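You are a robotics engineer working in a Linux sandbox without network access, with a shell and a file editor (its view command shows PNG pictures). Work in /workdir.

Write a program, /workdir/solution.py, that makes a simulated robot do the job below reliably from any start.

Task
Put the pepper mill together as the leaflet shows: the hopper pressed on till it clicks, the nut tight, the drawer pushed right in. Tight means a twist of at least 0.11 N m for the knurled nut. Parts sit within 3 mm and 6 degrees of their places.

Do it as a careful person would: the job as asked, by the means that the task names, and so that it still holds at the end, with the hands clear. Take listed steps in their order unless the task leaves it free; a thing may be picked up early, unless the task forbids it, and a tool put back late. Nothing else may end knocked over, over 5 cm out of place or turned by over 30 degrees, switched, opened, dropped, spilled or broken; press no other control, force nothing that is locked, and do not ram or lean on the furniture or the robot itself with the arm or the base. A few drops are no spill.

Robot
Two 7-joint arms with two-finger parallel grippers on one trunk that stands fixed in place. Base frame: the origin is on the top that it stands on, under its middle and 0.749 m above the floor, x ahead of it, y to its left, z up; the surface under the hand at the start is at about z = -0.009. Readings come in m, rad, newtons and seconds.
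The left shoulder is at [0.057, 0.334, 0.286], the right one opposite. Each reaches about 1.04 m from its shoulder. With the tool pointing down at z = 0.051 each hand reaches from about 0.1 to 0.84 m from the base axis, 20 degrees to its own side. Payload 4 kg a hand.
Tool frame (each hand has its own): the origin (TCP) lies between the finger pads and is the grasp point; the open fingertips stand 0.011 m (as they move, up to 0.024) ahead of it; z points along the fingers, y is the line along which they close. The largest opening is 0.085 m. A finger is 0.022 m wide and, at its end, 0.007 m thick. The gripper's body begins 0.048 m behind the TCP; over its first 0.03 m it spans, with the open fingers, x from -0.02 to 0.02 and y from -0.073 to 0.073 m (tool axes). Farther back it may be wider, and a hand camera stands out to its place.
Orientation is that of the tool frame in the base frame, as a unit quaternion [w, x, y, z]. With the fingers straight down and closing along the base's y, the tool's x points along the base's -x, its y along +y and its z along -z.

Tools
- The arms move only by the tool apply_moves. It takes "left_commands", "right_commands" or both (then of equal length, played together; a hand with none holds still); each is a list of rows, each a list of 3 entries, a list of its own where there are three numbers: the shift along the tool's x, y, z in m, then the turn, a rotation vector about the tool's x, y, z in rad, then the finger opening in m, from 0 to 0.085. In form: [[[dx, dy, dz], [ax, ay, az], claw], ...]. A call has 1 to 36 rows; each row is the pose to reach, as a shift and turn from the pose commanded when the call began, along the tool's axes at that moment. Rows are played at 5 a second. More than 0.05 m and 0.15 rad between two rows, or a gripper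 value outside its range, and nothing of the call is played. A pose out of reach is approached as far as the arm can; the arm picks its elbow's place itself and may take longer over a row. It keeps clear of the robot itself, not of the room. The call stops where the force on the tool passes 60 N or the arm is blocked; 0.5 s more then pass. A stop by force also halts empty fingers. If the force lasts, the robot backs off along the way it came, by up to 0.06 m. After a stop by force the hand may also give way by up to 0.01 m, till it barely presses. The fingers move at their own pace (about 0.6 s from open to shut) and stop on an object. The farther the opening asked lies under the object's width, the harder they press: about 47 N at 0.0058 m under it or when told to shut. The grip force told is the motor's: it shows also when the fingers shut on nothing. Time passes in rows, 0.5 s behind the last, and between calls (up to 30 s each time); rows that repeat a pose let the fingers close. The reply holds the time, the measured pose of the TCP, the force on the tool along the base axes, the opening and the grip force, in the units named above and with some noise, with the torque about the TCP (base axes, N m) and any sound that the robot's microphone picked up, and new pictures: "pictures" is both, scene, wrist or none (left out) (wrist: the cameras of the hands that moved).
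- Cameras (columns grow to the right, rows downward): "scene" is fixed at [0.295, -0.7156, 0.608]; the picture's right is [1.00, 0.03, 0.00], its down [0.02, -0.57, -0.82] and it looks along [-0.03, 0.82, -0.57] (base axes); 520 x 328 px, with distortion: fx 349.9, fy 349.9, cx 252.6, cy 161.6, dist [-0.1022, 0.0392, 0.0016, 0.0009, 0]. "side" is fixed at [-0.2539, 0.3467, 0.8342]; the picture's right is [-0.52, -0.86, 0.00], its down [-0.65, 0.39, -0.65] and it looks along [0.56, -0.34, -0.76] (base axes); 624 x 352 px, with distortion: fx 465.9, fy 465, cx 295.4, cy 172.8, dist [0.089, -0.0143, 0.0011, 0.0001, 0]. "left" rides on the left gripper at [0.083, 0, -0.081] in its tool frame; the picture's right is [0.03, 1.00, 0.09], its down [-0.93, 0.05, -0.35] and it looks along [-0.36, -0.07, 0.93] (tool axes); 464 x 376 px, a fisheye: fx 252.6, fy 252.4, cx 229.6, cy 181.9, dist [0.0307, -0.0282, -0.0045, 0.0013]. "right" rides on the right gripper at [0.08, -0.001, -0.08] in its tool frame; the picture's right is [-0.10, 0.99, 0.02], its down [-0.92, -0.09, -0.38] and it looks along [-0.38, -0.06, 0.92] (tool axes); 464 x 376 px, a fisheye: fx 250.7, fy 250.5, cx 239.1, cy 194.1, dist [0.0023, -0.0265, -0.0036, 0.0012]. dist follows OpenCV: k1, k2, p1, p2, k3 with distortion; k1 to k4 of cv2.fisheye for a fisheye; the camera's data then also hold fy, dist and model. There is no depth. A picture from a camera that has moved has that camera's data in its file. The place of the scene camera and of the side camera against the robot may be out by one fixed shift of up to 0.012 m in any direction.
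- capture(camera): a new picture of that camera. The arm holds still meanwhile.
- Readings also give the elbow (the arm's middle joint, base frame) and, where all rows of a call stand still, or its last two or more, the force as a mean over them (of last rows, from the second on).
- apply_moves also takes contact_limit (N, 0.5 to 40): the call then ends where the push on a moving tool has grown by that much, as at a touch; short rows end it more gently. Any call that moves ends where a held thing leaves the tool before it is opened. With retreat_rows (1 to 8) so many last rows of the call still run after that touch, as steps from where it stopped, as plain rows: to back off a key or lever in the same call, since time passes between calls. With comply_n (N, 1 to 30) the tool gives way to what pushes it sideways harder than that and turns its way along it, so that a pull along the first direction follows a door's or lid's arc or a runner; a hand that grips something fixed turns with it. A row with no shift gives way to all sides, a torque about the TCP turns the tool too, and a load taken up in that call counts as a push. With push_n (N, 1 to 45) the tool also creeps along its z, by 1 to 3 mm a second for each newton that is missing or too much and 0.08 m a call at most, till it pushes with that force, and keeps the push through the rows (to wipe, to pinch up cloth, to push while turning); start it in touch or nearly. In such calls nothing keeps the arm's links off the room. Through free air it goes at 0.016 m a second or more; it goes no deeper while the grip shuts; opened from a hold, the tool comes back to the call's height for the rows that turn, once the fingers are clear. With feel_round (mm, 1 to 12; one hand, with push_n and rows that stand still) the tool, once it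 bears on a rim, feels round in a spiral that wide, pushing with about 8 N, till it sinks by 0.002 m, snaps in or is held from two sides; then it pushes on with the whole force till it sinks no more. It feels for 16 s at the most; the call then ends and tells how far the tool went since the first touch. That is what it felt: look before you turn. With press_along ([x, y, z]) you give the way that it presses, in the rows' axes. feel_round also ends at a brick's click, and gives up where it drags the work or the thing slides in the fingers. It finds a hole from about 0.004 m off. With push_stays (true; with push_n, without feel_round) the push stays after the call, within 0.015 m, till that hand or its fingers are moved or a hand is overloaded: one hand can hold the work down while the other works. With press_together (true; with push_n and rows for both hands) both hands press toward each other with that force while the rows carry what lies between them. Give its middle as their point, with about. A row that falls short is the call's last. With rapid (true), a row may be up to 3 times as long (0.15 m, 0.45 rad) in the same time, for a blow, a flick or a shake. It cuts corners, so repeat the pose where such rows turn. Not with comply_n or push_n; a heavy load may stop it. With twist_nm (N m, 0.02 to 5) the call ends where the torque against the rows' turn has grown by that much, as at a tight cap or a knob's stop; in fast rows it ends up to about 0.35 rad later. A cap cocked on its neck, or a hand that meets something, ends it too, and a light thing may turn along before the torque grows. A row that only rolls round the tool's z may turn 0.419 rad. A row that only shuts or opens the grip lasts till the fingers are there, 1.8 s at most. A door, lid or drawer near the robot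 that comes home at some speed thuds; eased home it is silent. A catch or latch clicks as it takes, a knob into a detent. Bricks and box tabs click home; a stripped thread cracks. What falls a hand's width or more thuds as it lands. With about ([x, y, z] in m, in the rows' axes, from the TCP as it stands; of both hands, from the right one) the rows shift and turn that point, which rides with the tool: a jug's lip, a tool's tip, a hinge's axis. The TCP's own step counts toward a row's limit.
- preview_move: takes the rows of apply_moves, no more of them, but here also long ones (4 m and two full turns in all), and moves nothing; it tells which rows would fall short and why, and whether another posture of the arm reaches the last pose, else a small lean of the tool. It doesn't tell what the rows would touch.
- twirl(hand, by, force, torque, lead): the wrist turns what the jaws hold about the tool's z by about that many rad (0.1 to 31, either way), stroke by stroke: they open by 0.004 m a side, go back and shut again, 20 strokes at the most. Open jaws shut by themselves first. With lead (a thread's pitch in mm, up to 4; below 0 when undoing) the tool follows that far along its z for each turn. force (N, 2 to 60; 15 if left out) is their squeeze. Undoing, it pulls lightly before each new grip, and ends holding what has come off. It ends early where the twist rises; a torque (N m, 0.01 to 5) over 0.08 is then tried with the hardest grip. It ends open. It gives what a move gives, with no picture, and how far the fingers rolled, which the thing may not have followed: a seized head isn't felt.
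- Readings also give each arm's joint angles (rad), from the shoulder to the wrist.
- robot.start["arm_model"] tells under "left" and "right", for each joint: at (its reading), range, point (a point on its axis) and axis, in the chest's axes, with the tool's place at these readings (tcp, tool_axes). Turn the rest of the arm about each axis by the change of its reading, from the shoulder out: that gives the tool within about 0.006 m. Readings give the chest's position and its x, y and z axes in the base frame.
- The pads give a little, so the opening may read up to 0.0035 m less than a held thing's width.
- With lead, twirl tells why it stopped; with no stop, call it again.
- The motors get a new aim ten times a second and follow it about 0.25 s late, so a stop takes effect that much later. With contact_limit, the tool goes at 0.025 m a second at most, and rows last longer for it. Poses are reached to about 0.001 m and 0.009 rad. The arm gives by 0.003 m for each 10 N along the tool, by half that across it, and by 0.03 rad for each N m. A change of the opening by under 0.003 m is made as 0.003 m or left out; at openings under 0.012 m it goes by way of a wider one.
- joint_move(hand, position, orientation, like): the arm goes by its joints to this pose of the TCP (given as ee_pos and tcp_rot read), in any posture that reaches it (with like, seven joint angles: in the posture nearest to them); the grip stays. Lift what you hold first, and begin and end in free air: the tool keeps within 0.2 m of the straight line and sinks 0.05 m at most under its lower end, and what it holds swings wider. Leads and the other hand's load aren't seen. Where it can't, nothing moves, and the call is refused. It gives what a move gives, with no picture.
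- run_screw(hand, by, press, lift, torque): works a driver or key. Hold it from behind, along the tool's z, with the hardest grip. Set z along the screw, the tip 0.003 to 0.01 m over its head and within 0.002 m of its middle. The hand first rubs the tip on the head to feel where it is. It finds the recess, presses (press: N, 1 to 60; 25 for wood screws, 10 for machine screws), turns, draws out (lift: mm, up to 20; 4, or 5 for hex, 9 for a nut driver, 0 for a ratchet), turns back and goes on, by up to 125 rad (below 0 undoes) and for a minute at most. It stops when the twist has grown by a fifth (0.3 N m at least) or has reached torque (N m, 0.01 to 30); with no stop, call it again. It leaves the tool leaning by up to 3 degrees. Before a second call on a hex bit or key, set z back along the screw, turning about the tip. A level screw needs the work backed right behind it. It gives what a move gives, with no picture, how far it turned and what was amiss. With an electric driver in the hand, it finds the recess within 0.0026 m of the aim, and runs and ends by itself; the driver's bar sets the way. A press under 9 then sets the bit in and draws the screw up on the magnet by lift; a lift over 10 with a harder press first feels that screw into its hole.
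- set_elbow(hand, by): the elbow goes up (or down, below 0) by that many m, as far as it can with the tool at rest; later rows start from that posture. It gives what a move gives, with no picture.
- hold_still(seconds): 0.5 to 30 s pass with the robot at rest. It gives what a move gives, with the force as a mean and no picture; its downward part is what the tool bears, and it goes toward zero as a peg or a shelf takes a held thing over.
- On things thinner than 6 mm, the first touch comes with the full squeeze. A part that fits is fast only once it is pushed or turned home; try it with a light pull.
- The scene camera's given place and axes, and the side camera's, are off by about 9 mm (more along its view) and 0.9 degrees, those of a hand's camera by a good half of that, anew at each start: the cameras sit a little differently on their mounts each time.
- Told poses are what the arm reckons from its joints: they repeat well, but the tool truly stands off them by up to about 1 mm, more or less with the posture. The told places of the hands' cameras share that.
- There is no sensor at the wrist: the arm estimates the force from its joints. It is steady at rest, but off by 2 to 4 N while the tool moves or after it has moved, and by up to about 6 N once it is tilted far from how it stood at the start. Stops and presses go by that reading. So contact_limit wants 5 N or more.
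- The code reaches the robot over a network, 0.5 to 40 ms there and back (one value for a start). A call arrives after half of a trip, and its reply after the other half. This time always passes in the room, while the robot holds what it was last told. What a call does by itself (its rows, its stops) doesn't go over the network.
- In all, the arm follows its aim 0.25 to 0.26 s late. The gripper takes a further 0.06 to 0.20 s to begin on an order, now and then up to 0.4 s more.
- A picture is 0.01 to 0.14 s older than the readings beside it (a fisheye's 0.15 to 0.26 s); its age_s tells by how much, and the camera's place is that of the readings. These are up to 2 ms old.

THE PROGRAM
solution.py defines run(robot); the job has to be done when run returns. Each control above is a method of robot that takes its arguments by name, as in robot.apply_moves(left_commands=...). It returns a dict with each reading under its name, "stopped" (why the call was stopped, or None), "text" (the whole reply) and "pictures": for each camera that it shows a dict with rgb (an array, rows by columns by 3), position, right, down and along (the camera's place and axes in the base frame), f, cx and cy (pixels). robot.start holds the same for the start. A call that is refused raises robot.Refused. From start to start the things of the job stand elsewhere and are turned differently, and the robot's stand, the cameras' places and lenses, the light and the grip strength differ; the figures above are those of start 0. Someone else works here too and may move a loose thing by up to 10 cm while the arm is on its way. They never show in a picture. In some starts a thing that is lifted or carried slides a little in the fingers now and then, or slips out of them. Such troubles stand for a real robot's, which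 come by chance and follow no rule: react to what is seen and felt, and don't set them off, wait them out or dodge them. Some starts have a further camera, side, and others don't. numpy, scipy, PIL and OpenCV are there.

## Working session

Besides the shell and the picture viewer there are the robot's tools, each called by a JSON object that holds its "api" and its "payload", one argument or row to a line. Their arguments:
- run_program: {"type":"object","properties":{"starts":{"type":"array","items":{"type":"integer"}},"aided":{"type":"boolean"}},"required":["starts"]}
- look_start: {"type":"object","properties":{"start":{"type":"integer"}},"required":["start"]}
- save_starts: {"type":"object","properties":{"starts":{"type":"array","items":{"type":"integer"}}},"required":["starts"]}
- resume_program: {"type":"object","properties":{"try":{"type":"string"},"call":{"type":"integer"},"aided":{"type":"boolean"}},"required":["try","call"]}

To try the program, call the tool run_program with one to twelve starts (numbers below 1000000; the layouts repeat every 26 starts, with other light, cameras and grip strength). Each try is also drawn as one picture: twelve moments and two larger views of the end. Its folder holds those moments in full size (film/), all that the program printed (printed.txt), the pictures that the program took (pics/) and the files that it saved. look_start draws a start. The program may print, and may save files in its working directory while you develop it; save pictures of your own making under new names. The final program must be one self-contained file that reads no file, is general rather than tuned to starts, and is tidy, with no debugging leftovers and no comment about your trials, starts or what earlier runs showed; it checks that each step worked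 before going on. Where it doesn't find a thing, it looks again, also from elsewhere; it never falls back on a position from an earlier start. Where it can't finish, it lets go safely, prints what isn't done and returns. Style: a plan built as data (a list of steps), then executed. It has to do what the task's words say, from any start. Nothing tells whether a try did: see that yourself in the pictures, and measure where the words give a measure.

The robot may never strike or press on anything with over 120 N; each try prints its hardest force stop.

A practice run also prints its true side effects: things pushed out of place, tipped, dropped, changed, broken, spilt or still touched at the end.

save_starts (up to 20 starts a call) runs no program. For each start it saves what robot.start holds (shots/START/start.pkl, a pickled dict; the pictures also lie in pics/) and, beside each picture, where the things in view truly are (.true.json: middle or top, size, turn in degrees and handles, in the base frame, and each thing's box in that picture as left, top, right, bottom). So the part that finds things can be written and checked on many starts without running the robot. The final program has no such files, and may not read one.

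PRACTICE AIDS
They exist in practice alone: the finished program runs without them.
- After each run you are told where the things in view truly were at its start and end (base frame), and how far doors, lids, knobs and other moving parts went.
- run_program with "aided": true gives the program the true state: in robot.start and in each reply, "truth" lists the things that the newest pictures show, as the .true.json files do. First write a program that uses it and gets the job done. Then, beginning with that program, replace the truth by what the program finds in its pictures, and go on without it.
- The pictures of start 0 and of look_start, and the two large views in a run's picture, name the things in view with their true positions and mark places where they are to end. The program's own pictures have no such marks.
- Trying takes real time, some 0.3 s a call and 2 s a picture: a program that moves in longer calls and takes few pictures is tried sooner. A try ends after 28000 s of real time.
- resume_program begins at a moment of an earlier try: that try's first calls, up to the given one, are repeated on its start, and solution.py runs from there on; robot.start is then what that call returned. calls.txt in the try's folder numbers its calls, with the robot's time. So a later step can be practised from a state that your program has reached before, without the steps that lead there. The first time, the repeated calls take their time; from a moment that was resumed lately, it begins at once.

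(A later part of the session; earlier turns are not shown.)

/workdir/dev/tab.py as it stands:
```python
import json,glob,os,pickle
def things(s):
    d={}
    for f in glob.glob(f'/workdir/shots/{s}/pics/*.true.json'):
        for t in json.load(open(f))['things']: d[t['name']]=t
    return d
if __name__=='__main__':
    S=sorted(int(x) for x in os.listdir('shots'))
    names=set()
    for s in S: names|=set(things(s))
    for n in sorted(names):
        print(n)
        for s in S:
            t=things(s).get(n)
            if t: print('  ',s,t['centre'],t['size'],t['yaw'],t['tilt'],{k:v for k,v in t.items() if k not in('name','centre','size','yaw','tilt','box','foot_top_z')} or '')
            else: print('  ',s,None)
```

```bash
cd /workdir; cat > dev/mont.py <<'E'
import sys,cv2,numpy as np
def mont(files,out,cols=3,scale=1.0,labels=None):
    ims=[cv2.imread(f) if isinstance(f,str) else f for f in files]
    ims=[cv2.resize(i,None,fx=scale,fy=scale,interpolation=cv2.INTER_CUBIC if scale>1 else cv2.INTER_AREA) for i in ims]
    h=max(i.shape[0] for i in ims);w=max(i.shape[1] for i in ims)
    rows=(len(ims)+cols-1)//cols
    M=np.zeros((rows*h,cols*w,3),np.uint8)
    for k,i in enumerate(ims):
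        r,c=divmod(k,cols);M[r*h:r*h+i.shape[0],c*w:c*w+i.shape[1]]=i
        l=labels[k] if labels else (files[k].split('/')[-1][:-4] if isinstance(files[k],str) else str(k))
        cv2.putText(M,str(l),(c*w+3,r*h+14),0,0.5,(0,255,255),1)
    cv2.imwrite(out,M)
if __name__=='__main__':
    mont(sys.argv[4:],sys.argv[1],int(sys.argv[2]),float(sys.argv[3]))
E
python3 - <<'E'
import sys;sys.path.insert(0,'dev')
from mont import mont
from tab import things
import pickle
mont([f'shots/{s}/pics/000_scene.png' for s in range(2,14)],'/tmp/a.png',3,1,list(range(2,14)))
mont([f'shots/{s}/pics/000_scene.png' for s in range(14,26)],'/tmp/b.png',3,1,list(range(14,26)))
names=set()
for s in list(range(30))+[52,53]:
    st=pickle.load(open(f'shots/{s}/start.pkl','rb'))
    P=st['pictures']; names|=set(things(s))
    print(s,st['left_ee_pos'],st['right_ee_pos'],[round(x,1) for x in st['left_tcp_rot']],P['scene']['position'].round(2),P['scene']['rgb'].shape[:2],P['side']['position'].round(2) if 'side' in P else None,P['left']['rgb'].shape[:2],P['left']['f'],P['left']['model'],P['right']['f'])
print(names)
E
```

```text
0 [0.4612, 0.2879, 0.3633] [0.3678, -0.0771, 0.3524] [0.0, -0.0, 1.0, 0.0] [ 0.3  -0.72  0.61] (328, 520) [-0.25  0.35  0.83] (376, 464) 252.6 fisheye 250.7
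1 [0.4597, 0.4883, 0.343] [0.3756, 0.0208, 0.354] [0.0, 0.0, 1.0, 0.0] [ 0.91 -0.02  0.67] (328, 520) [-0.24 -0.41  0.77] (376, 464) 249.3 fisheye 265.0
2 [0.5387, 0.3343, 0.2669] [0.4475, -0.1027, 0.2837] [0.0, 0.0, 1.0, 0.0] [0.32 0.51 0.94] (328, 520) [-0.25  0.32  0.94] (376, 464) 263.9 fisheye 257.1
3 [0.5388, 0.0685, 0.3062] [0.5369, -0.4452, 0.2934] [0.0, 0.0, 1.0, 0.0] [-0.08  0.37  0.89] (328, 520) [ 0.75 -0.3   0.89] (376, 464) 240.9 fisheye 241.1
4 [0.4153, 0.1974, 0.2727] [0.4502, -0.0925, 0.3059] [0.0, 0.0, 1.0, 0.0] [-0.14 -0.28  0.88] (328, 520) [ 0.45 -0.61  0.67] (376, 464) 257.2 fisheye 262.4
5 [0.4598, 0.0083, 0.3778] [0.3512, -0.2983, 0.355] [0.0, 0.0, 1.0, -0.0] [ 0.96 -0.18  1.05] (328, 520) [0.02 0.19 0.93] (376, 464) 249.0 fisheye 268.5
6 [0.4518, 0.0888, 0.2913] [0.4238, -0.3408, 0.2968] [0.0, -0.0, 1.0, 0.0] [-0.28  0.3   0.86] (328, 520) [ 0.71 -0.08  0.86] (376, 464) 246.7 fisheye 242.6
7 [0.4522, 0.0838, 0.2664] [0.4558, -0.4386, 0.3592] [0.0, 0.0, 1.0, 0.0] [ 0.92 -0.6   1.05] (328, 520) [-0.11  0.11  1.03] (376, 464) 256.5 fisheye 264.3
8 [0.3987, 0.4332, 0.3251] [0.3757, 0.0222, 0.2851] [0.0, 0.0, 1.0, 0.0] [-0.09 -0.32  0.74] (328, 520) [ 0.61 -0.33  0.61] (376, 464) 264.9 fisheye 241.2
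9 [0.4594, 0.0293, 0.3608] [0.3724, -0.2687, 0.3587] [0.0, -0.0, 1.0, -0.0] [-0.1  -0.43  0.81] (328, 520) [ 0.75 -0.45  0.81] (376, 464) 250.0 fisheye 265.2
10 [0.4594, -0.0178, 0.3699] [0.514, -0.4602, 0.3028] [0.0, 0.0, 1.0, 0.0] [ 1.04 -0.46  0.75] (328, 520) [1.29 0.18 0.97] (376, 464) 248.1 fisheye 261.6
11 [0.4562, 0.0596, 0.3731] [0.3778, -0.2622, 0.3292] [0.0, 0.0, 1.0, 0.0] [ 0.87 -0.43  0.8 ] (328, 520) [ 1.31 -0.65  1.37] (376, 464) 254.8 fisheye 271.2
12 [0.4576, -0.0447, 0.3713] [0.4379, -0.6118, 0.2772] [0.0, -0.0, 1.0, 0.0] [0.73 0.35 0.63] (328, 520) [ 0.16 -0.08  0.86] (376, 464) 235.8 fisheye 265.3
13 [0.452, 0.0862, 0.285] [0.3765, -0.265, 0.3609] [0.0, 0.0, 1.0, 0.0] [ 0.77 -0.41  0.59] (328, 520) [-0.11 -0.17  0.97] (376, 464) 242.5 fisheye 268.8
14 [0.4116, 0.6299, 0.2901] [0.3724, 0.0559, 0.3019] [0.0, -0.0, 1.0, 0.0] [-0.03 -0.38  0.66] (328, 520) [0.8  0.54 0.74] (376, 464) 251.9 fisheye 255.2
15 [0.4509, 0.6152, 0.2959] [0.3687, 0.0725, 0.3593] [0.0, 0.0, 1.0, 0.0] [-0.14 -0.23  0.79] (328, 520) [0.83 0.36 0.79] (376, 464) 269.3 fisheye 245.2
16 [0.451, 0.0906, 0.2807] [0.4468, -0.3102, 0.3237] [0.0, 0.0, 1.0, 0.0] [ 1.16 -0.74  0.78] (328, 520) [-0.11  0.29  0.73] (376, 464) 267.2 fisheye 248.3
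17 [0.3722, 0.4592, 0.3311] [0.3761, 0.0197, 0.3312] [0.0, 0.0, 1.0, 0.0] [ 0.5  -0.48  0.61] (328, 520) [ 0.   -0.06  1.01] (376, 464) 258.6 fisheye 264.6
18 [0.4568, -0.0537, 0.3713] [0.3639, -0.4678, 0.3758] [0.0, 0.0, 1.0, 0.0] [-0.27  0.34  0.78] (328, 520) [ 0.83 -0.51  1.12] (376, 464) 264.6 fisheye 258.8
19 [0.4531, 0.0757, 0.3625] [0.4813, -0.3289, 0.3331] [-0.0, 0.0, 1.0, 0.0] [-0.21  0.37  0.8 ] (328, 520) [ 1.04 -0.25  1.05] (376, 464) 261.9 fisheye 250.8
20 [0.3962, 0.4863, 0.3094] [0.3697, 0.0686, 0.3279] [0.0, 0.0, 1.0, 0.0] [-0.06 -0.13  0.82] (328, 520) [0.92 0.36 1.09] (376, 464) 256.3 fisheye 240.8
21 [0.4594, -0.0321, 0.3743] [0.4372, -0.4445, 0.3665] [0.0, 0.0, 1.0, 0.0] [-0.14  0.33  0.9 ] (328, 520) [ 0.77 -0.27  0.81] (376, 464) 244.0 fisheye 249.4
22 [0.4713, 0.2714, 0.3575] [0.4523, -0.0825, 0.2862] [0.0, -0.0, 1.0, 0.0] [ 0.99 -0.12  1.06] (328, 520) [-0.1   0.47  0.8 ] (376, 464) 246.5 fisheye 258.6
23 [0.4234, 0.1789, 0.3017] [0.48, -0.255, 0.3175] [-0.0, 0.0, 1.0, 0.0] [ 1.09 -0.1   0.96] (328, 520) [-0.33 -0.93  1.34] (376, 464) 239.7 fisheye 265.4
24 [0.5427, 0.0268, 0.2911] [0.4581, -0.3872, 0.3004] [0.0, 0.0, 1.0, 0.0] [ 0.89 -0.28  0.86] (328, 520) [1.44 0.58 1.11] (376, 464) 263.8 fisheye 258.3
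25 [0.463, 0.2843, 0.2884] [0.3675, -0.0841, 0.3538] [0.0, 0.0, 1.0, 0.0] [ 0.87 -0.46  0.71] (328, 520) [0.66 0.26 1.  ] (376, 464) 255.0 fisheye 257.8
26 [0.4949, 0.3353, 0.2975] [0.4455, -0.1123, 0.3278] [0.0, 0.0, 1.0, 0.0] [0.91 0.19 0.67] (328, 520) [-0.29 -0.8   1.5 ] (376, 464) 253.2 fisheye 253.0
27 [0.3998, 0.4827, 0.2857] [0.3744, 0.0389, 0.2457] [-0.0, 0.0, 1.0, 0.0] [ 1.   -0.46  0.77] (328, 520) [-0.03 -0.04  1.  ] (376, 464) 262.3 fisheye 260.2
28 [0.4649, 0.2812, 0.3198] [0.425, -0.1759, 0.3147] [0.0, 0.0, 1.0, 0.0] [1.04 0.07 1.03] (328, 520) [-0.29  0.35  0.87] (376, 464) 266.0 fisheye 258.9
29 [0.5407, 0.055, 0.3181] [0.451, -0.3035, 0.3109] [0.0, 0.0, 1.0, 0.0] [ 1.14 -0.41  0.86] (328, 520) [-0.11 -0.14  0.99] (376, 464) 250.5 fisheye 241.9
52 [0.3856, 0.2504, 0.3313] [0.3728, -0.0497, 0.3493] [-0.0, 0.0, 1.0, 0.0] [ 0.8  -0.08  0.73] (328, 520) [-0.03  0.04  0.98] (376, 464) 251.6 fisheye 264.4
53 [0.3973, 0.6047, 0.34] [0.3756, 0.0203, 0.3358] [0.0, 0.0, 1.0, 0.0] [ 0.83 -0.13  0.73] (328, 520) [-0.71 -0.57  1.38] (376, 464) 250.0 fisheye 250.1
{'pillar candle', 'pepper drawer', 'burr ring', 'crank', 'lantern leaflet', 'spindle block', 'wide pane', 'grinder spindle', 'pepper mill leaflet', 'brass finial', 'narrow pane', 'pepper mill case', 'knurled nut', 'brass hopper', 'hopper lid'}
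```

View /tmp/a.png

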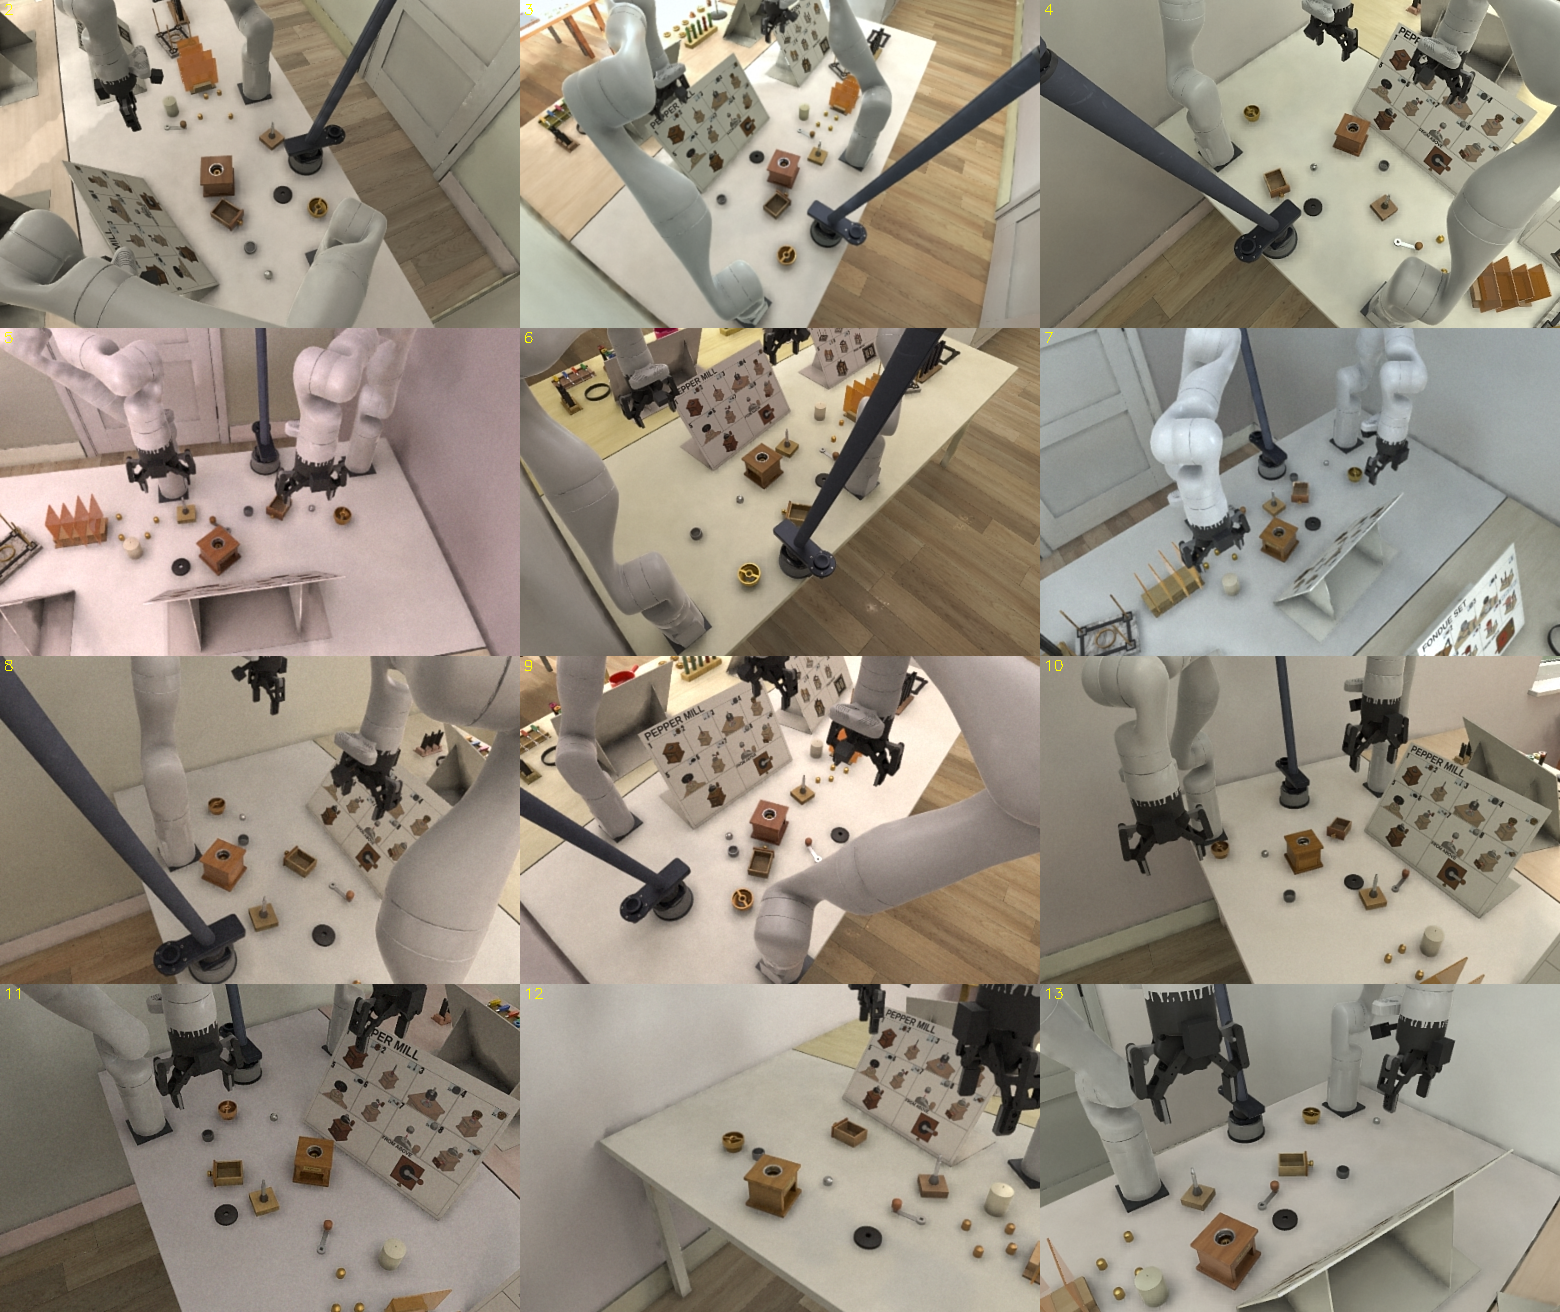

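```bash
cd /workdir; cat > dev/base0.py <<'E'
import numpy as np, cv2, pickle
from scipy.spatial.transform import Rotation as Rot
def quat_R(q): return Rot.from_quat([q[1],q[2],q[3],q[0]]).as_matrix()
def R_quat(R):
    q=Rot.from_matrix(R).as_quat(); return [float(q[3]),float(q[0]),float(q[1]),float(q[2])]
def Rz(a): return Rot.from_rotvec([0,0,a]).as_matrix()
def Ry(a): return Rot.from_rotvec([0,a,0]).as_matrix()
DOWN=np.diag([-1.,1,-1])
def down(yaw,pitch=0): return Rz(yaw)@Ry(-pitch)@DOWN
class Arm:
    def __init__(s,robot,hand):
        s.robot=robot;s.hand=hand;s.r=robot.start;s.claw=min(0.085,s.r[hand+'_width'])
        if s.r[hand+'_gripper_force']>5: s.claw=0
    @property
    def p(s): return np.array(s.r[s.hand+'_ee_pos'])
    @property
    def R(s): return quat_R(s.r[s.hand+'_tcp_rot'])
    @property
    def F(s): return np.array(s.r[s.hand+'_contact_force'])
    @property
    def T(s): return np.array(s.r[s.hand+'_wrist_torque'])
    @property
    def w(s): return s.r[s.hand+'_width']
    def rows(s,rows,**kw):
        s.r=s.robot.apply_moves(**{s.hand+'_commands':rows},**kw); return s.r
    def go(s,p,R=None,claw=None,step=0.04,ang=0.14,hold=0,**kw):
        if claw is not None: s.claw=claw
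        R=s.R if R is None else R
        while True:
            d=s.R.T@(np.array(p)-s.p); a=Rot.from_matrix(s.R.T@R).as_rotvec()
            n=int(max(1,np.ceil(np.linalg.norm(d)/step),np.ceil(np.linalg.norm(a)/ang)))
            rows=[[(d*k/n).tolist(),(a*k/n).tolist(),s.claw] for k in range(1,n+1)]
            rows+=[rows[-1]]*hold
            s.rows(rows[:36],**kw)
            if len(rows)<=36 or s.r['stopped']: break
        return s.r
    def rel(s,d,step=0.04,hold=0,**kw):
        d=s.R.T@np.array(d); n=int(max(1,np.ceil(np.linalg.norm(d)/step)))
        rows=[[(d*k/n).tolist(),[0,0,0],s.claw] for k in range(1,n+1)]
        return s.rows(rows+[rows[-1]]*hold,**kw)
    def grip(s,c,n=1):
        s.claw=c; return s.rows([[[0,0,0],[0,0,0],c]]*n)
    def say(s,l=''):
        ex=[x for x in s.r['text'].split('\n') if not x.startswith(('left_','right_','chest','time'))]
        print(l,'t',s.r['time'],'p',s.p,'F',s.F,'T',s.T,'w',s.w,'g',s.r[s.hand+'_gripper_force'],'|',s.r['stopped'],ex)
    def pic(s,name=None):
        r=s.robot.capture(camera=s.hand); P=r['pictures'][s.hand]
        if s.hand+'_ee_pos' in r: s.r=r
        if name:
            pickle.dump(dict(P,truth=r.get('truth'),tcp=s.p,R=s.R,w=s.w),open(name+'.pkl','wb')); cv2.imwrite(name+'.png',P['rgb'][:,:,::-1])
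        return P
    def cam(s):
        P=s.robot.start['pictures'][s.hand]; st=s.robot.start
        R=quat_R(st[s.hand+'_tcp_rot']); p=np.array(st[s.hand+'_ee_pos'])
        return R.T@(P['position']-p), R.T@P['along']
    def look(s,target,dist,yaw,pitch):
        c,a=s.cam(); R=down(yaw,pitch)
        return s.go(np.array(target)-R@a*dist-R@c,R)
def truth(r): return {t['name']:t for t in r['truth']}
E
cat > dev/e1.py <<'E'
def run(robot):
    T=truth(robot.start); print(robot.start['truth'][:1])
    A=Arm(robot,'right')
    lf=np.array(T['pepper mill leaflet']['centre']); y=np.radians(T['pepper mill leaflet']['yaw']+90)
    A.look(lf,0.30,y,0.6); A.say('leaf'); A.pic('leaf0'); print(A.r['text'])
    side=Rz(y)@[0,1,0]
    k=0
    for dz in (0.05,-0.03):
      for dy in (0.14,0.05,-0.05,-0.14):
        A.look(lf+side*dy+[dz*0.7,0,dz],0.20,y,0.55); A.say('leaf'); A.pic(f'leaf{k+1}'); k+=1
E
cat dev/base0.py dev/e1.py > solution.py
```

```text
(no output)
```

{"api": "run_program", "payload": {
  "starts": [0],
  "aided": true
}}

```text
start 0: the program ran to its end; ended at 14 s after 18 calls; force stops 0; side effects: none; picture: runs/004_start0/film.png
truly, at the start (base frame, m): pepper mill case middle [0.308, 0.109, 0.03], turned -174.0 degrees; grinder spindle middle [0.193, -0.143, 0.042], turned -69.0 degrees; burr ring middle [0.154, 0.083, 0.0], turned -99.0 degrees; hopper lid middle [0.349, -0.106, -0.004], turned -152.0 degrees; crank middle [0.346, -0.27, 0.007], turned 17.0 degrees; pepper drawer middle [0.212, -0.025, 0.008], turned -124.0 degrees; brass hopper middle [0.241, 0.293, 0.007], turned -116.0 degrees; knurled nut middle [0.065, 0.088, -0.001], turned 94.0 degrees; pepper mill leaflet middle [0.549, -0.057, 0.119],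 turned -82.0 degrees; spindle block middle [0.193, -0.143, 0.0], turned -84.0 degrees
truly, at the end (base frame, m): pepper mill case middle [0.308, 0.109, 0.03], turned -174.0 degrees; grinder spindle middle [0.193, -0.143, 0.042], turned -69.0 degrees; burr ring middle [0.154, 0.083, 0.0], turned -99.0 degrees; hopper lid middle [0.349, -0.106, -0.004], turned -152.0 degrees; crank middle [0.346, -0.27, 0.007], turned 17.0 degrees; pepper drawer middle [0.212, -0.025, 0.008], turned -124.0 degrees; brass hopper middle [0.241, 0.293, 0.007], turned -116.0 degrees; knurled nut middle [0.065, 0.088, -0.001], turned 94.0 degrees; pepper mill leaflet middle [0.549, -0.057, 0.119], turned -82.0 degrees; pillar candle middle [0.329, -0.4, 0.023], turned -47.0 degrees; spindle block middle [0.193, -0.143, 0.0], turned -84.0 degrees; brass finial middle [0.253, -0.396, 0.0], turned -90.0 degrees; brass finial middle [0.276, -0.467, 0.0], turned -94.0 degrees; brass finial middle [0.208, -0.443, 0.0], turned -100.0 degrees; wide pane middle [0.291, -0.541, 0.051], turned 3.0 degrees
[{'name': 'pepper mill case', 'centre': [0.308, 0.109, 0.03], 'size': [0.092, 0.092, 0.078], 'yaw': -174.0, 'tilt': 0, 'foot_top_z': [-0.009, 0.069]}]
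leaf t 1.8 p [ 0.4073 -0.0571  0.2628] F [ 0.6 -0.6  0.4] T [ 0.08 -0.11  0.41] w 0.0852 g 0.2 | None ["right joints allow a turn about the tool's z of: [4.887, -1.396]"]
time: 1.8
left_ee_pos: [0.4612, 0.2879, 0.3633]
left_tcp_rot: [0.001, -0.001, 1.0, 0.0]
left_contact_force: [0.1, 0.2, 0.0]
left_wrist_torque: [-0.03, 0.0, 0.0]
left_width: 0.0852
left_gripper_force: 0.1
left_joint angles: [-0.677, 0.44, -1.22, 1.407, 0.412, 1.573, 2.632]
left_elbow: [0.1889, 0.4461, 0.6691]
right_ee_pos: [0.4073, -0.0571, 0.2628]
right_tcp_rot: [0.294, -0.067, 0.953, 0.021]
right_contact_force: [0.6, -0.6, 0.4]
right_wrist_torque: [0.08, -0.11, 0.41]
right_width: 0.0852
right_gripper_force: 0.2
right_joint angles: [0.791, 0.124, -0.182, 2.079, 0.785, 0.661, 1.751]
right_elbow: [0.0998, -0.2979, 0.7029]
right joints allow a turn about the tool's z of: [4.887, -1.396]
chest position: [-0.0, -0.0, 0.2858]
chest axes: [[1.0, 0.0, 0.0], [0.0, 1.0, 0.0], [0.0, 0.0, 1.0]]
leaf t 3.5 p [0.5113 0.0873 0.262 ] F [ 1.5 -0.8 -0.2] T [0.02 0.02 0.14] w 0.0852 g 0.1 | None ["right joints allow a turn about the tool's z of: [6.283, -1.222]"]
leaf t 4.7 p [ 0.5231 -0.0018  0.261 ] F [ 0.3  0.8 -0.2] T [-0.17 -0.01  0.12] w 0.0852 g 0.0 | None ["right joints allow a turn about the tool's z of: [6.283, -1.222]"]
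leaf t 6.0 p [ 0.5367 -0.101   0.2603] F [-1.1  2.8  0.6] T [-0.29 -0.2  -0.13] w 0.0852 g 0.1 | None ["right joints allow a turn about the tool's z of: [6.283, -1.222]"]
leaf t 7.2 p [ 0.5493 -0.1894  0.2612] F [-0.1  1.2 -0.8] T [-0.2  -0.23  0.01] w 0.0852 g 0.0 | None ["right joints allow a turn about the tool's z of: [6.283, -1.047]"]
leaf t 10.1 p [0.4563 0.0871 0.1799] F [-1.   0.   0.3] T [-0.01 -0.39  0.27] w 0.0852 g 0.0 | None ["right joints allow a turn about the tool's z of: [6.283, -1.571]"]
leaf t 12.0 p [0.4677 0.     0.1811] F [ 0.  -0.8 -0.4] T [-0.01 -0.15  0.17] w 0.0852 g 0.0 | None ["right joints allow a turn about the tool's z of: [6.283, -1.571]"]
leaf t 13.1 p [ 0.4808 -0.1015  0.1818] F [2.  2.3 1. ] T [-0.33  0.28 -0.07] w 0.0852 g 0.0 | None ["right joints allow a turn about the tool's z of: [6.283, -1.396]"]
leaf t 14.3 p [ 0.4937 -0.1897  0.1807] F [-0.1  0.2 -0.1] T [-0.1  -0.01  0.08] w 0.0852 g 0.1 | None ["right joints allow a turn about the tool's z of: [6.283, -1.396]"]
```

```bash
cd /workdir; ls runs/004_start0 runs/004_start0/*/ | head -50; cd runs/004_start0; python3 - <<'E'
import sys;sys.path.insert(0,'/workdir/dev')
from mont import mont
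import cv2,glob
fs=sorted(glob.glob('**/leaf*.png',recursive=True));print(fs)
mont([cv2.imread(f)[::-1,::-1] for f in fs],'/tmp/a.png',3,1.3)
E
```

```text
runs/004_start0:
calls.txt
film
film.png
leaf0.pkl
leaf0.png
leaf1.pkl
leaf1.png
leaf2.pkl
leaf2.png
leaf3.pkl
leaf3.png
leaf4.pkl
leaf4.png
leaf5.pkl
leaf5.png
leaf6.pkl
leaf6.png
leaf7.pkl
leaf7.png
leaf8.pkl
leaf8.png
pics
printed.txt
solution.py

runs/004_start0/film/:
00_0s.png
01_0s.png
02_6s.png
03_6s.png
04_6s.png
05_6s.png
06_12s.png
07_12s.png
08_12s.png
09_12s.png
10_14s.png
11_14s.png

runs/004_start0/pics/:
000_left.json
000_left.png
000_right.json
000_right.png
000_scene.json
000_scene.png
000_side.json
000_side.png
002_right.json
['leaf0.png', 'leaf1.png', 'leaf2.png', 'leaf3.png', 'leaf4.png', 'leaf5.png', 'leaf6.png', 'leaf7.png', 'leaf8.png']
```

View /tmp/a.png

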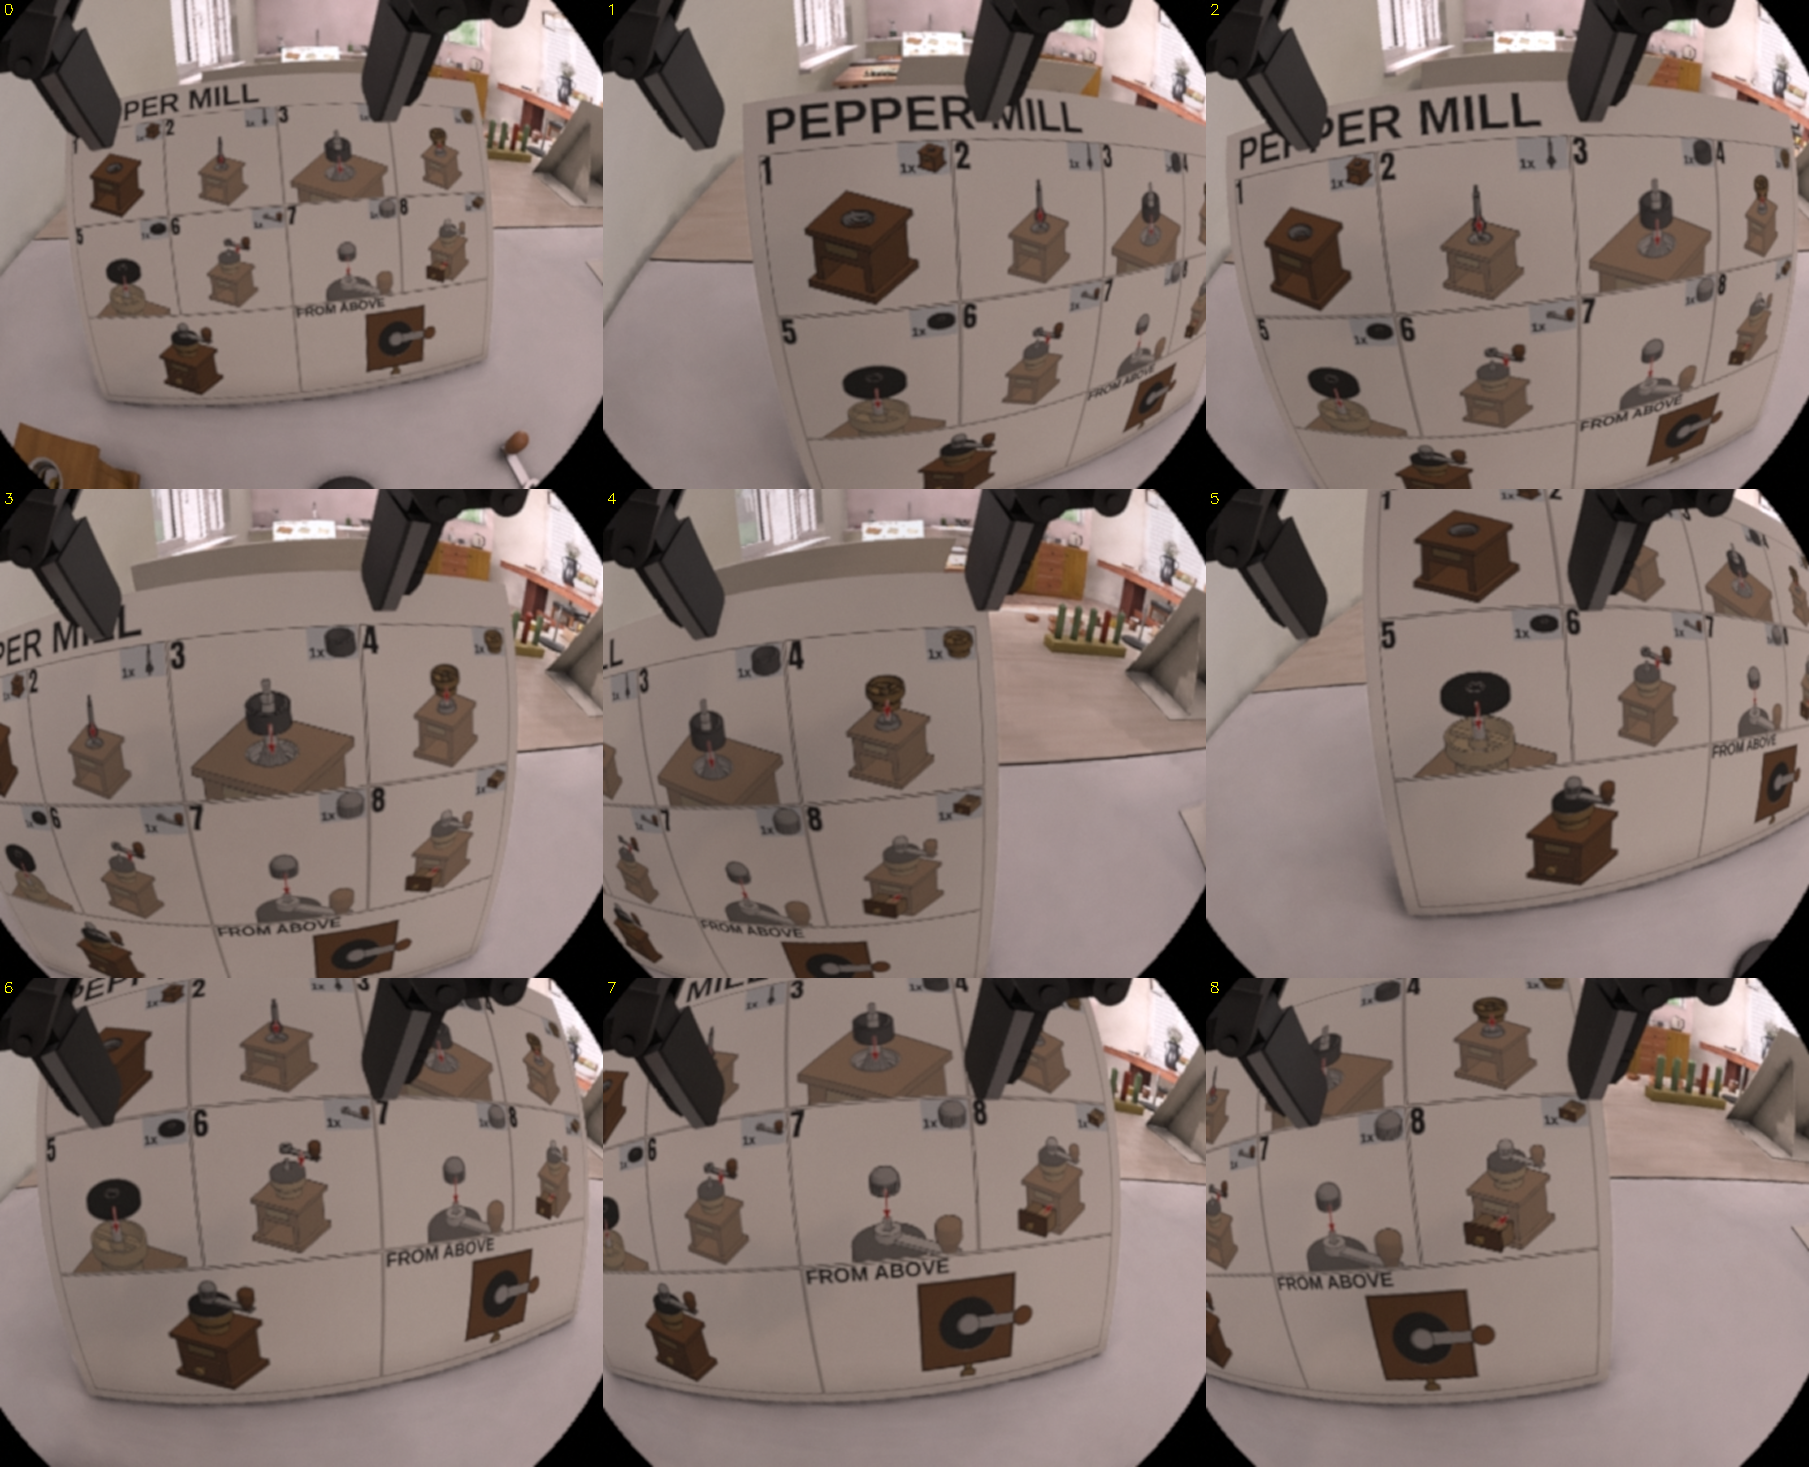

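```bash
cd /workdir; cat > dev/e2.py <<'E'
def run(robot):
    T=truth(robot.start)
    A=Arm(robot,'right');B=Arm(robot,'left')
    def views(H,n,tag,specs):
        c=np.array(T[n]['centre'])
        for k,(dz,dist,yaw,pitch) in enumerate(specs):
            H.look(c+[0,0,dz],dist,yaw,pitch); H.rel([0,0,0]); H.say(tag); H.pic(f'{tag}{k}')
        H.go([H.p[0],H.p[1],0.25],down(specs[-1][2]))
    views(A,'crank','crank',[(0,0.17,0,-0.3),(0,0.17,0,0.6)])
    views(A,'hopper lid','lid',[(0,0.15,0,-0.3),(0,0.16,1.2,0.5)])
    views(A,'grinder spindle','spindle',[(0.04,0.15,1.0,-0.35),(0.01,0.18,1.57,0.7)])
    views(A,'pepper drawer','drawer',[(0,0.19,1.2,-0.35),(0,0.19,2.4,0.6)])
    A.go([0.35,-0.35,0.3],down(0))
    views(B,'brass hopper','hopper',[(0,0.16,-1,-0.35),(0,0.16,-1.57,0.8)])
    views(B,'burr ring','burr',[(0,0.15,-1,-0.35),(0,0.16,-1.4,0.6)])
    views(B,'knurled nut','nut',[(0,0.2,-1.57,-0.35)])
    views(B,'pepper mill case','case',[(0.04,0.16,-1.47,-0.35),(0.04,0.16,-1.47,0.2),(0.0,0.2,-1.47,0.85)])
E
cat dev/base0.py dev/e2.py > solution.py
```

```text
(no output)
```

{"api": "run_program", "payload": {
  "starts": [0],
  "aided": true
}}

```text
start 0: the program ran to its end; ended at 65 s after 57 calls; force stops 0; side effects: none; picture: runs/005_start0/film.png
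truly, at the start (base frame, m): pepper mill case middle [0.308, 0.109, 0.03], turned -174.0 degrees; grinder spindle middle [0.193, -0.143, 0.042], turned -69.0 degrees; burr ring middle [0.154, 0.083, 0.0], turned -99.0 degrees; hopper lid middle [0.349, -0.106, -0.004], turned -152.0 degrees; crank middle [0.346, -0.27, 0.007], turned 17.0 degrees; pepper drawer middle [0.212, -0.025, 0.008], turned -124.0 degrees; brass hopper middle [0.241, 0.293, 0.007], turned -116.0 degrees; knurled nut middle [0.065, 0.088, -0.001], turned 94.0 degrees; pepper mill leaflet middle [0.549, -0.057, 0.119], turned -82.0 degrees; spindle block middle [0.193, -0.143, 0.0], turned -84.0 degrees
truly, at the end (base frame, m): pepper mill case middle [0.311, 0.068, 0.03], turned -146.0 degrees; grinder spindle middle [0.193, -0.143, 0.042], turned -69.0 degrees; burr ring middle [0.154, 0.083, 0.0], turned -99.0 degrees; hopper lid middle [0.349, -0.106, -0.004], turned -152.0 degrees; crank middle [0.346, -0.27, 0.007], turned 17.0 degrees; pepper drawer middle [0.212, -0.025, 0.008], turned -124.0 degrees; brass hopper middle [0.241, 0.293, 0.007], turned -116.0 degrees; knurled nut middle [0.065, 0.088, -0.001], turned 94.0 degrees; pillar candle middle [0.329, -0.4, 0.023], turned -47.0 degrees; brass finial middle [0.253, -0.396, 0.0], turned -90.0 degrees; wide pane middle [0.291, -0.541, 0.051], turned 3.0 degrees; pepper mill leaflet middle [0.549, -0.057, 0.119], turned -82.0 degrees; brass finial middle [0.276, -0.467, 0.0], turned -94.0 degrees; brass finial middle [0.208, -0.443, 0.0], turned -100.0 degrees; wide pane middle [0.293, -0.582, 0.051], turned 3.0 degrees; brass finial middle [0.208, -0.518, 0.0], turned -78.0 degrees
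id t 10.7 p [ 0.3892 -0.0963  0.0455] F [-0.2  0.9  1.2] T [-0.2  -0.2   0.11] w 0.0852 g 0.2 | None ["right joints allow a turn about the tool's z of: [6.283, -1.396]"]
lid t 15.4 p [ 0.333  -0.1176  0.0655] F [0.9 2.2 1.7] T [-0.34  0.1   0.14] w 0.0852 g 0.1 | None ["right joints allow a turn about the tool's z of: [5.236, -1.92]"]
spindle t 20.7 p [ 0.2077 -0.1029  0.1298] F [-0.9 -1.6  0.9] T [ 0.23 -0.18  0.11] w 0.0852 g 0.0 | None ["right joints allow a turn about the tool's z of: [6.283, -1.396]"]
spindle t 23.0 p [ 0.1949 -0.1478  0.1292] F [0.3 1.3 0.9] T [-0.32 -0.01  0.15] w 0.0852 g 0.1 | None ["right joints allow a turn about the tool's z of: [6.283, -1.047]"]
drawer t 27.1 p [0.2156 0.0174 0.0959] F [ 0.6 -0.6  0.1] T [ 0.04 -0.02  0.02] w 0.0852 g 0.0 | None ["right joints allow a turn about the tool's z of: [6.283, -1.047]"]
drawer t 31.0 p [ 0.2349 -0.0529  0.0927] F [0.  3.1 3.6] T [-0.57 -0.22  0.24] w 0.0852 g 0.0 | None ["right joints allow a turn about the tool's z of: [6.283, 0.0]"]
hopper t 39.7 p [0.276  0.2598 0.062 ] F [ 0.1  0.4 -1.3] T [ 0.05 -0.05 -0.15] w 0.0852 g 0.2 | None ["left joints allow a turn about the tool's z of: [1.047, -6.283]"]
hopper t 42.4 p [0.2701 0.2703 0.0643] F [-0.5 -0.7 -0.4] T [ 0.04 -0.27 -0.15] w 0.0852 g 0.0 | None ["left joints allow a turn about the tool's z of: [0.873, -6.283]", 'stops so far: 1']
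burr t 46.0 p [0.188  0.0481 0.0459] F [-1.   0.5 -1.1] T [ 0.02 -0.01 -0.12] w 0.0852 g 0.1 | None ["left joints allow a turn about the tool's z of: [1.396, -6.283]", 'stops so far: 2']
burr t 49.0 p [0.1733 0.0774 0.0601] F [ 0.  -0.8 -1.4] T [ 0.32  0.14 -0.13] w 0.0852 g 0.1 | None ["left joints allow a turn about the tool's z of: [1.396, -4.712]", 'stops so far: 2']
nut t 54.4 p [0.0802 0.0416 0.0934] F [-0.6  1.2 -1. ] T [-0.02 -0.01 -0.1 ] w 0.0852 g 0.0 | None ["left joints allow a turn about the tool's z of: [1.222, 0.0]", 'stops so far: 2']
case t 60.0 p [0.3227 0.0629 0.1245] F [-0.3 -0.8 -1.5] T [ 0.05  0.04 -0.2 ] w 0.0852 g 0.1 | None ["left joints allow a turn about the tool's z of: [0.524, -6.283]", 'stops so far: 2']
case t 62.0 p [0.3207 0.0976 0.1411] F [ 0.1 -1.3 -0.4] T [ 0.28  0.22 -0.21] w 0.0852 g 0.1 | None ["left joints allow a turn about the tool's z of: [0.524, -6.283]", 'stops so far: 2']
case t 63.7 p [0.3198 0.1056 0.1377] F [ 0.6 -1.2 -1.2] T [ 0.17  0.35 -0.1 ] w 0.0852 g 0.0 | None ["left joints allow a turn about the tool's z of: [0.349, -6.283]", 'stops so far: 3']
```

```bash
cd /workdir; cat > dev/camu.py <<'E'
import numpy as np,cv2,pickle
def project(P,X):
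    X=np.asarray(X,float); d=X-P['position']
    x=d@P['right'];y=d@P['down'];z=d@P['along']
    k=P['dist']
    if P['model']=='fisheye':
        r=np.hypot(x,y)+1e-12; t=np.arctan2(r,z); t2=t*t
        s=t*(1+t2*(k[0]+t2*(k[1]+t2*(k[2]+t2*k[3]))))/r
        return np.stack([P['cx']+P['f']*x*s,P['cy']+P['fy']*y*s],-1)
    a=x/z;b=y/z;r2=a*a+b*b;s=1+r2*(k[0]+r2*(k[1]+r2*k[4]))
    return np.stack([P['cx']+P['f']*(a*s+2*k[2]*a*b+k[3]*(r2+2*a*a)),P['cy']+P['fy']*(b*s+k[2]*(r2+2*b*b)+2*k[3]*a*b)],-1)
def facing(P,c,half,n=500):
    c=np.array(c,float);a=c-P['position'];a/=np.linalg.norm(a)
    r=np.cross(a,[0,0,1.]) if abs(a[2])<0.97 else -np.cross(P['down'],a)
    r/=np.linalg.norm(r);d=np.cross(a,r)
    g=np.linspace(-half,half,n);X=c+g[None,:,None]*r+g[:,None,None]*d
    uv=project(P,X).astype(np.float32)
    return cv2.remap(P['rgb'][:,:,::-1],uv[...,0],uv[...,1],cv2.INTER_CUBIC)
def gam(im,g=0.7): return (255*(im/255.)**g).astype(np.uint8)
def load(f): return pickle.load(open(f,'rb'))
E
cd runs/005_start0; grep -n -i -E "stop|short" calls.txt | head; python3 - <<'E'
import sys;sys.path.insert(0,'/workdir/dev')
from mont import mont
from camu import *
ims=[];L=[]
for tag,n,k,h in [('crank','crank',2,.05),('lid','hopper lid',2,.035),('spindle','grinder spindle',2,.055),('drawer','pepper drawer',2,.06),('hopper','brass hopper',2,.04),('burr','burr ring',2,.025),('nut','knurled nut',1,.02),('case','pepper mill case',3,.08)]:
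    for i in range(k):
        P=load(f'{tag}{i}.pkl'); c=[t for t in P['truth'] if t['name']==n][0]
        ims.append(gam(facing(P,c['centre'],h,400)));L.append(f'{tag}{i} {c["yaw"]}')
mont(ims,'/tmp/a.png',4,1,L)
E
```

```text
(no output)
```

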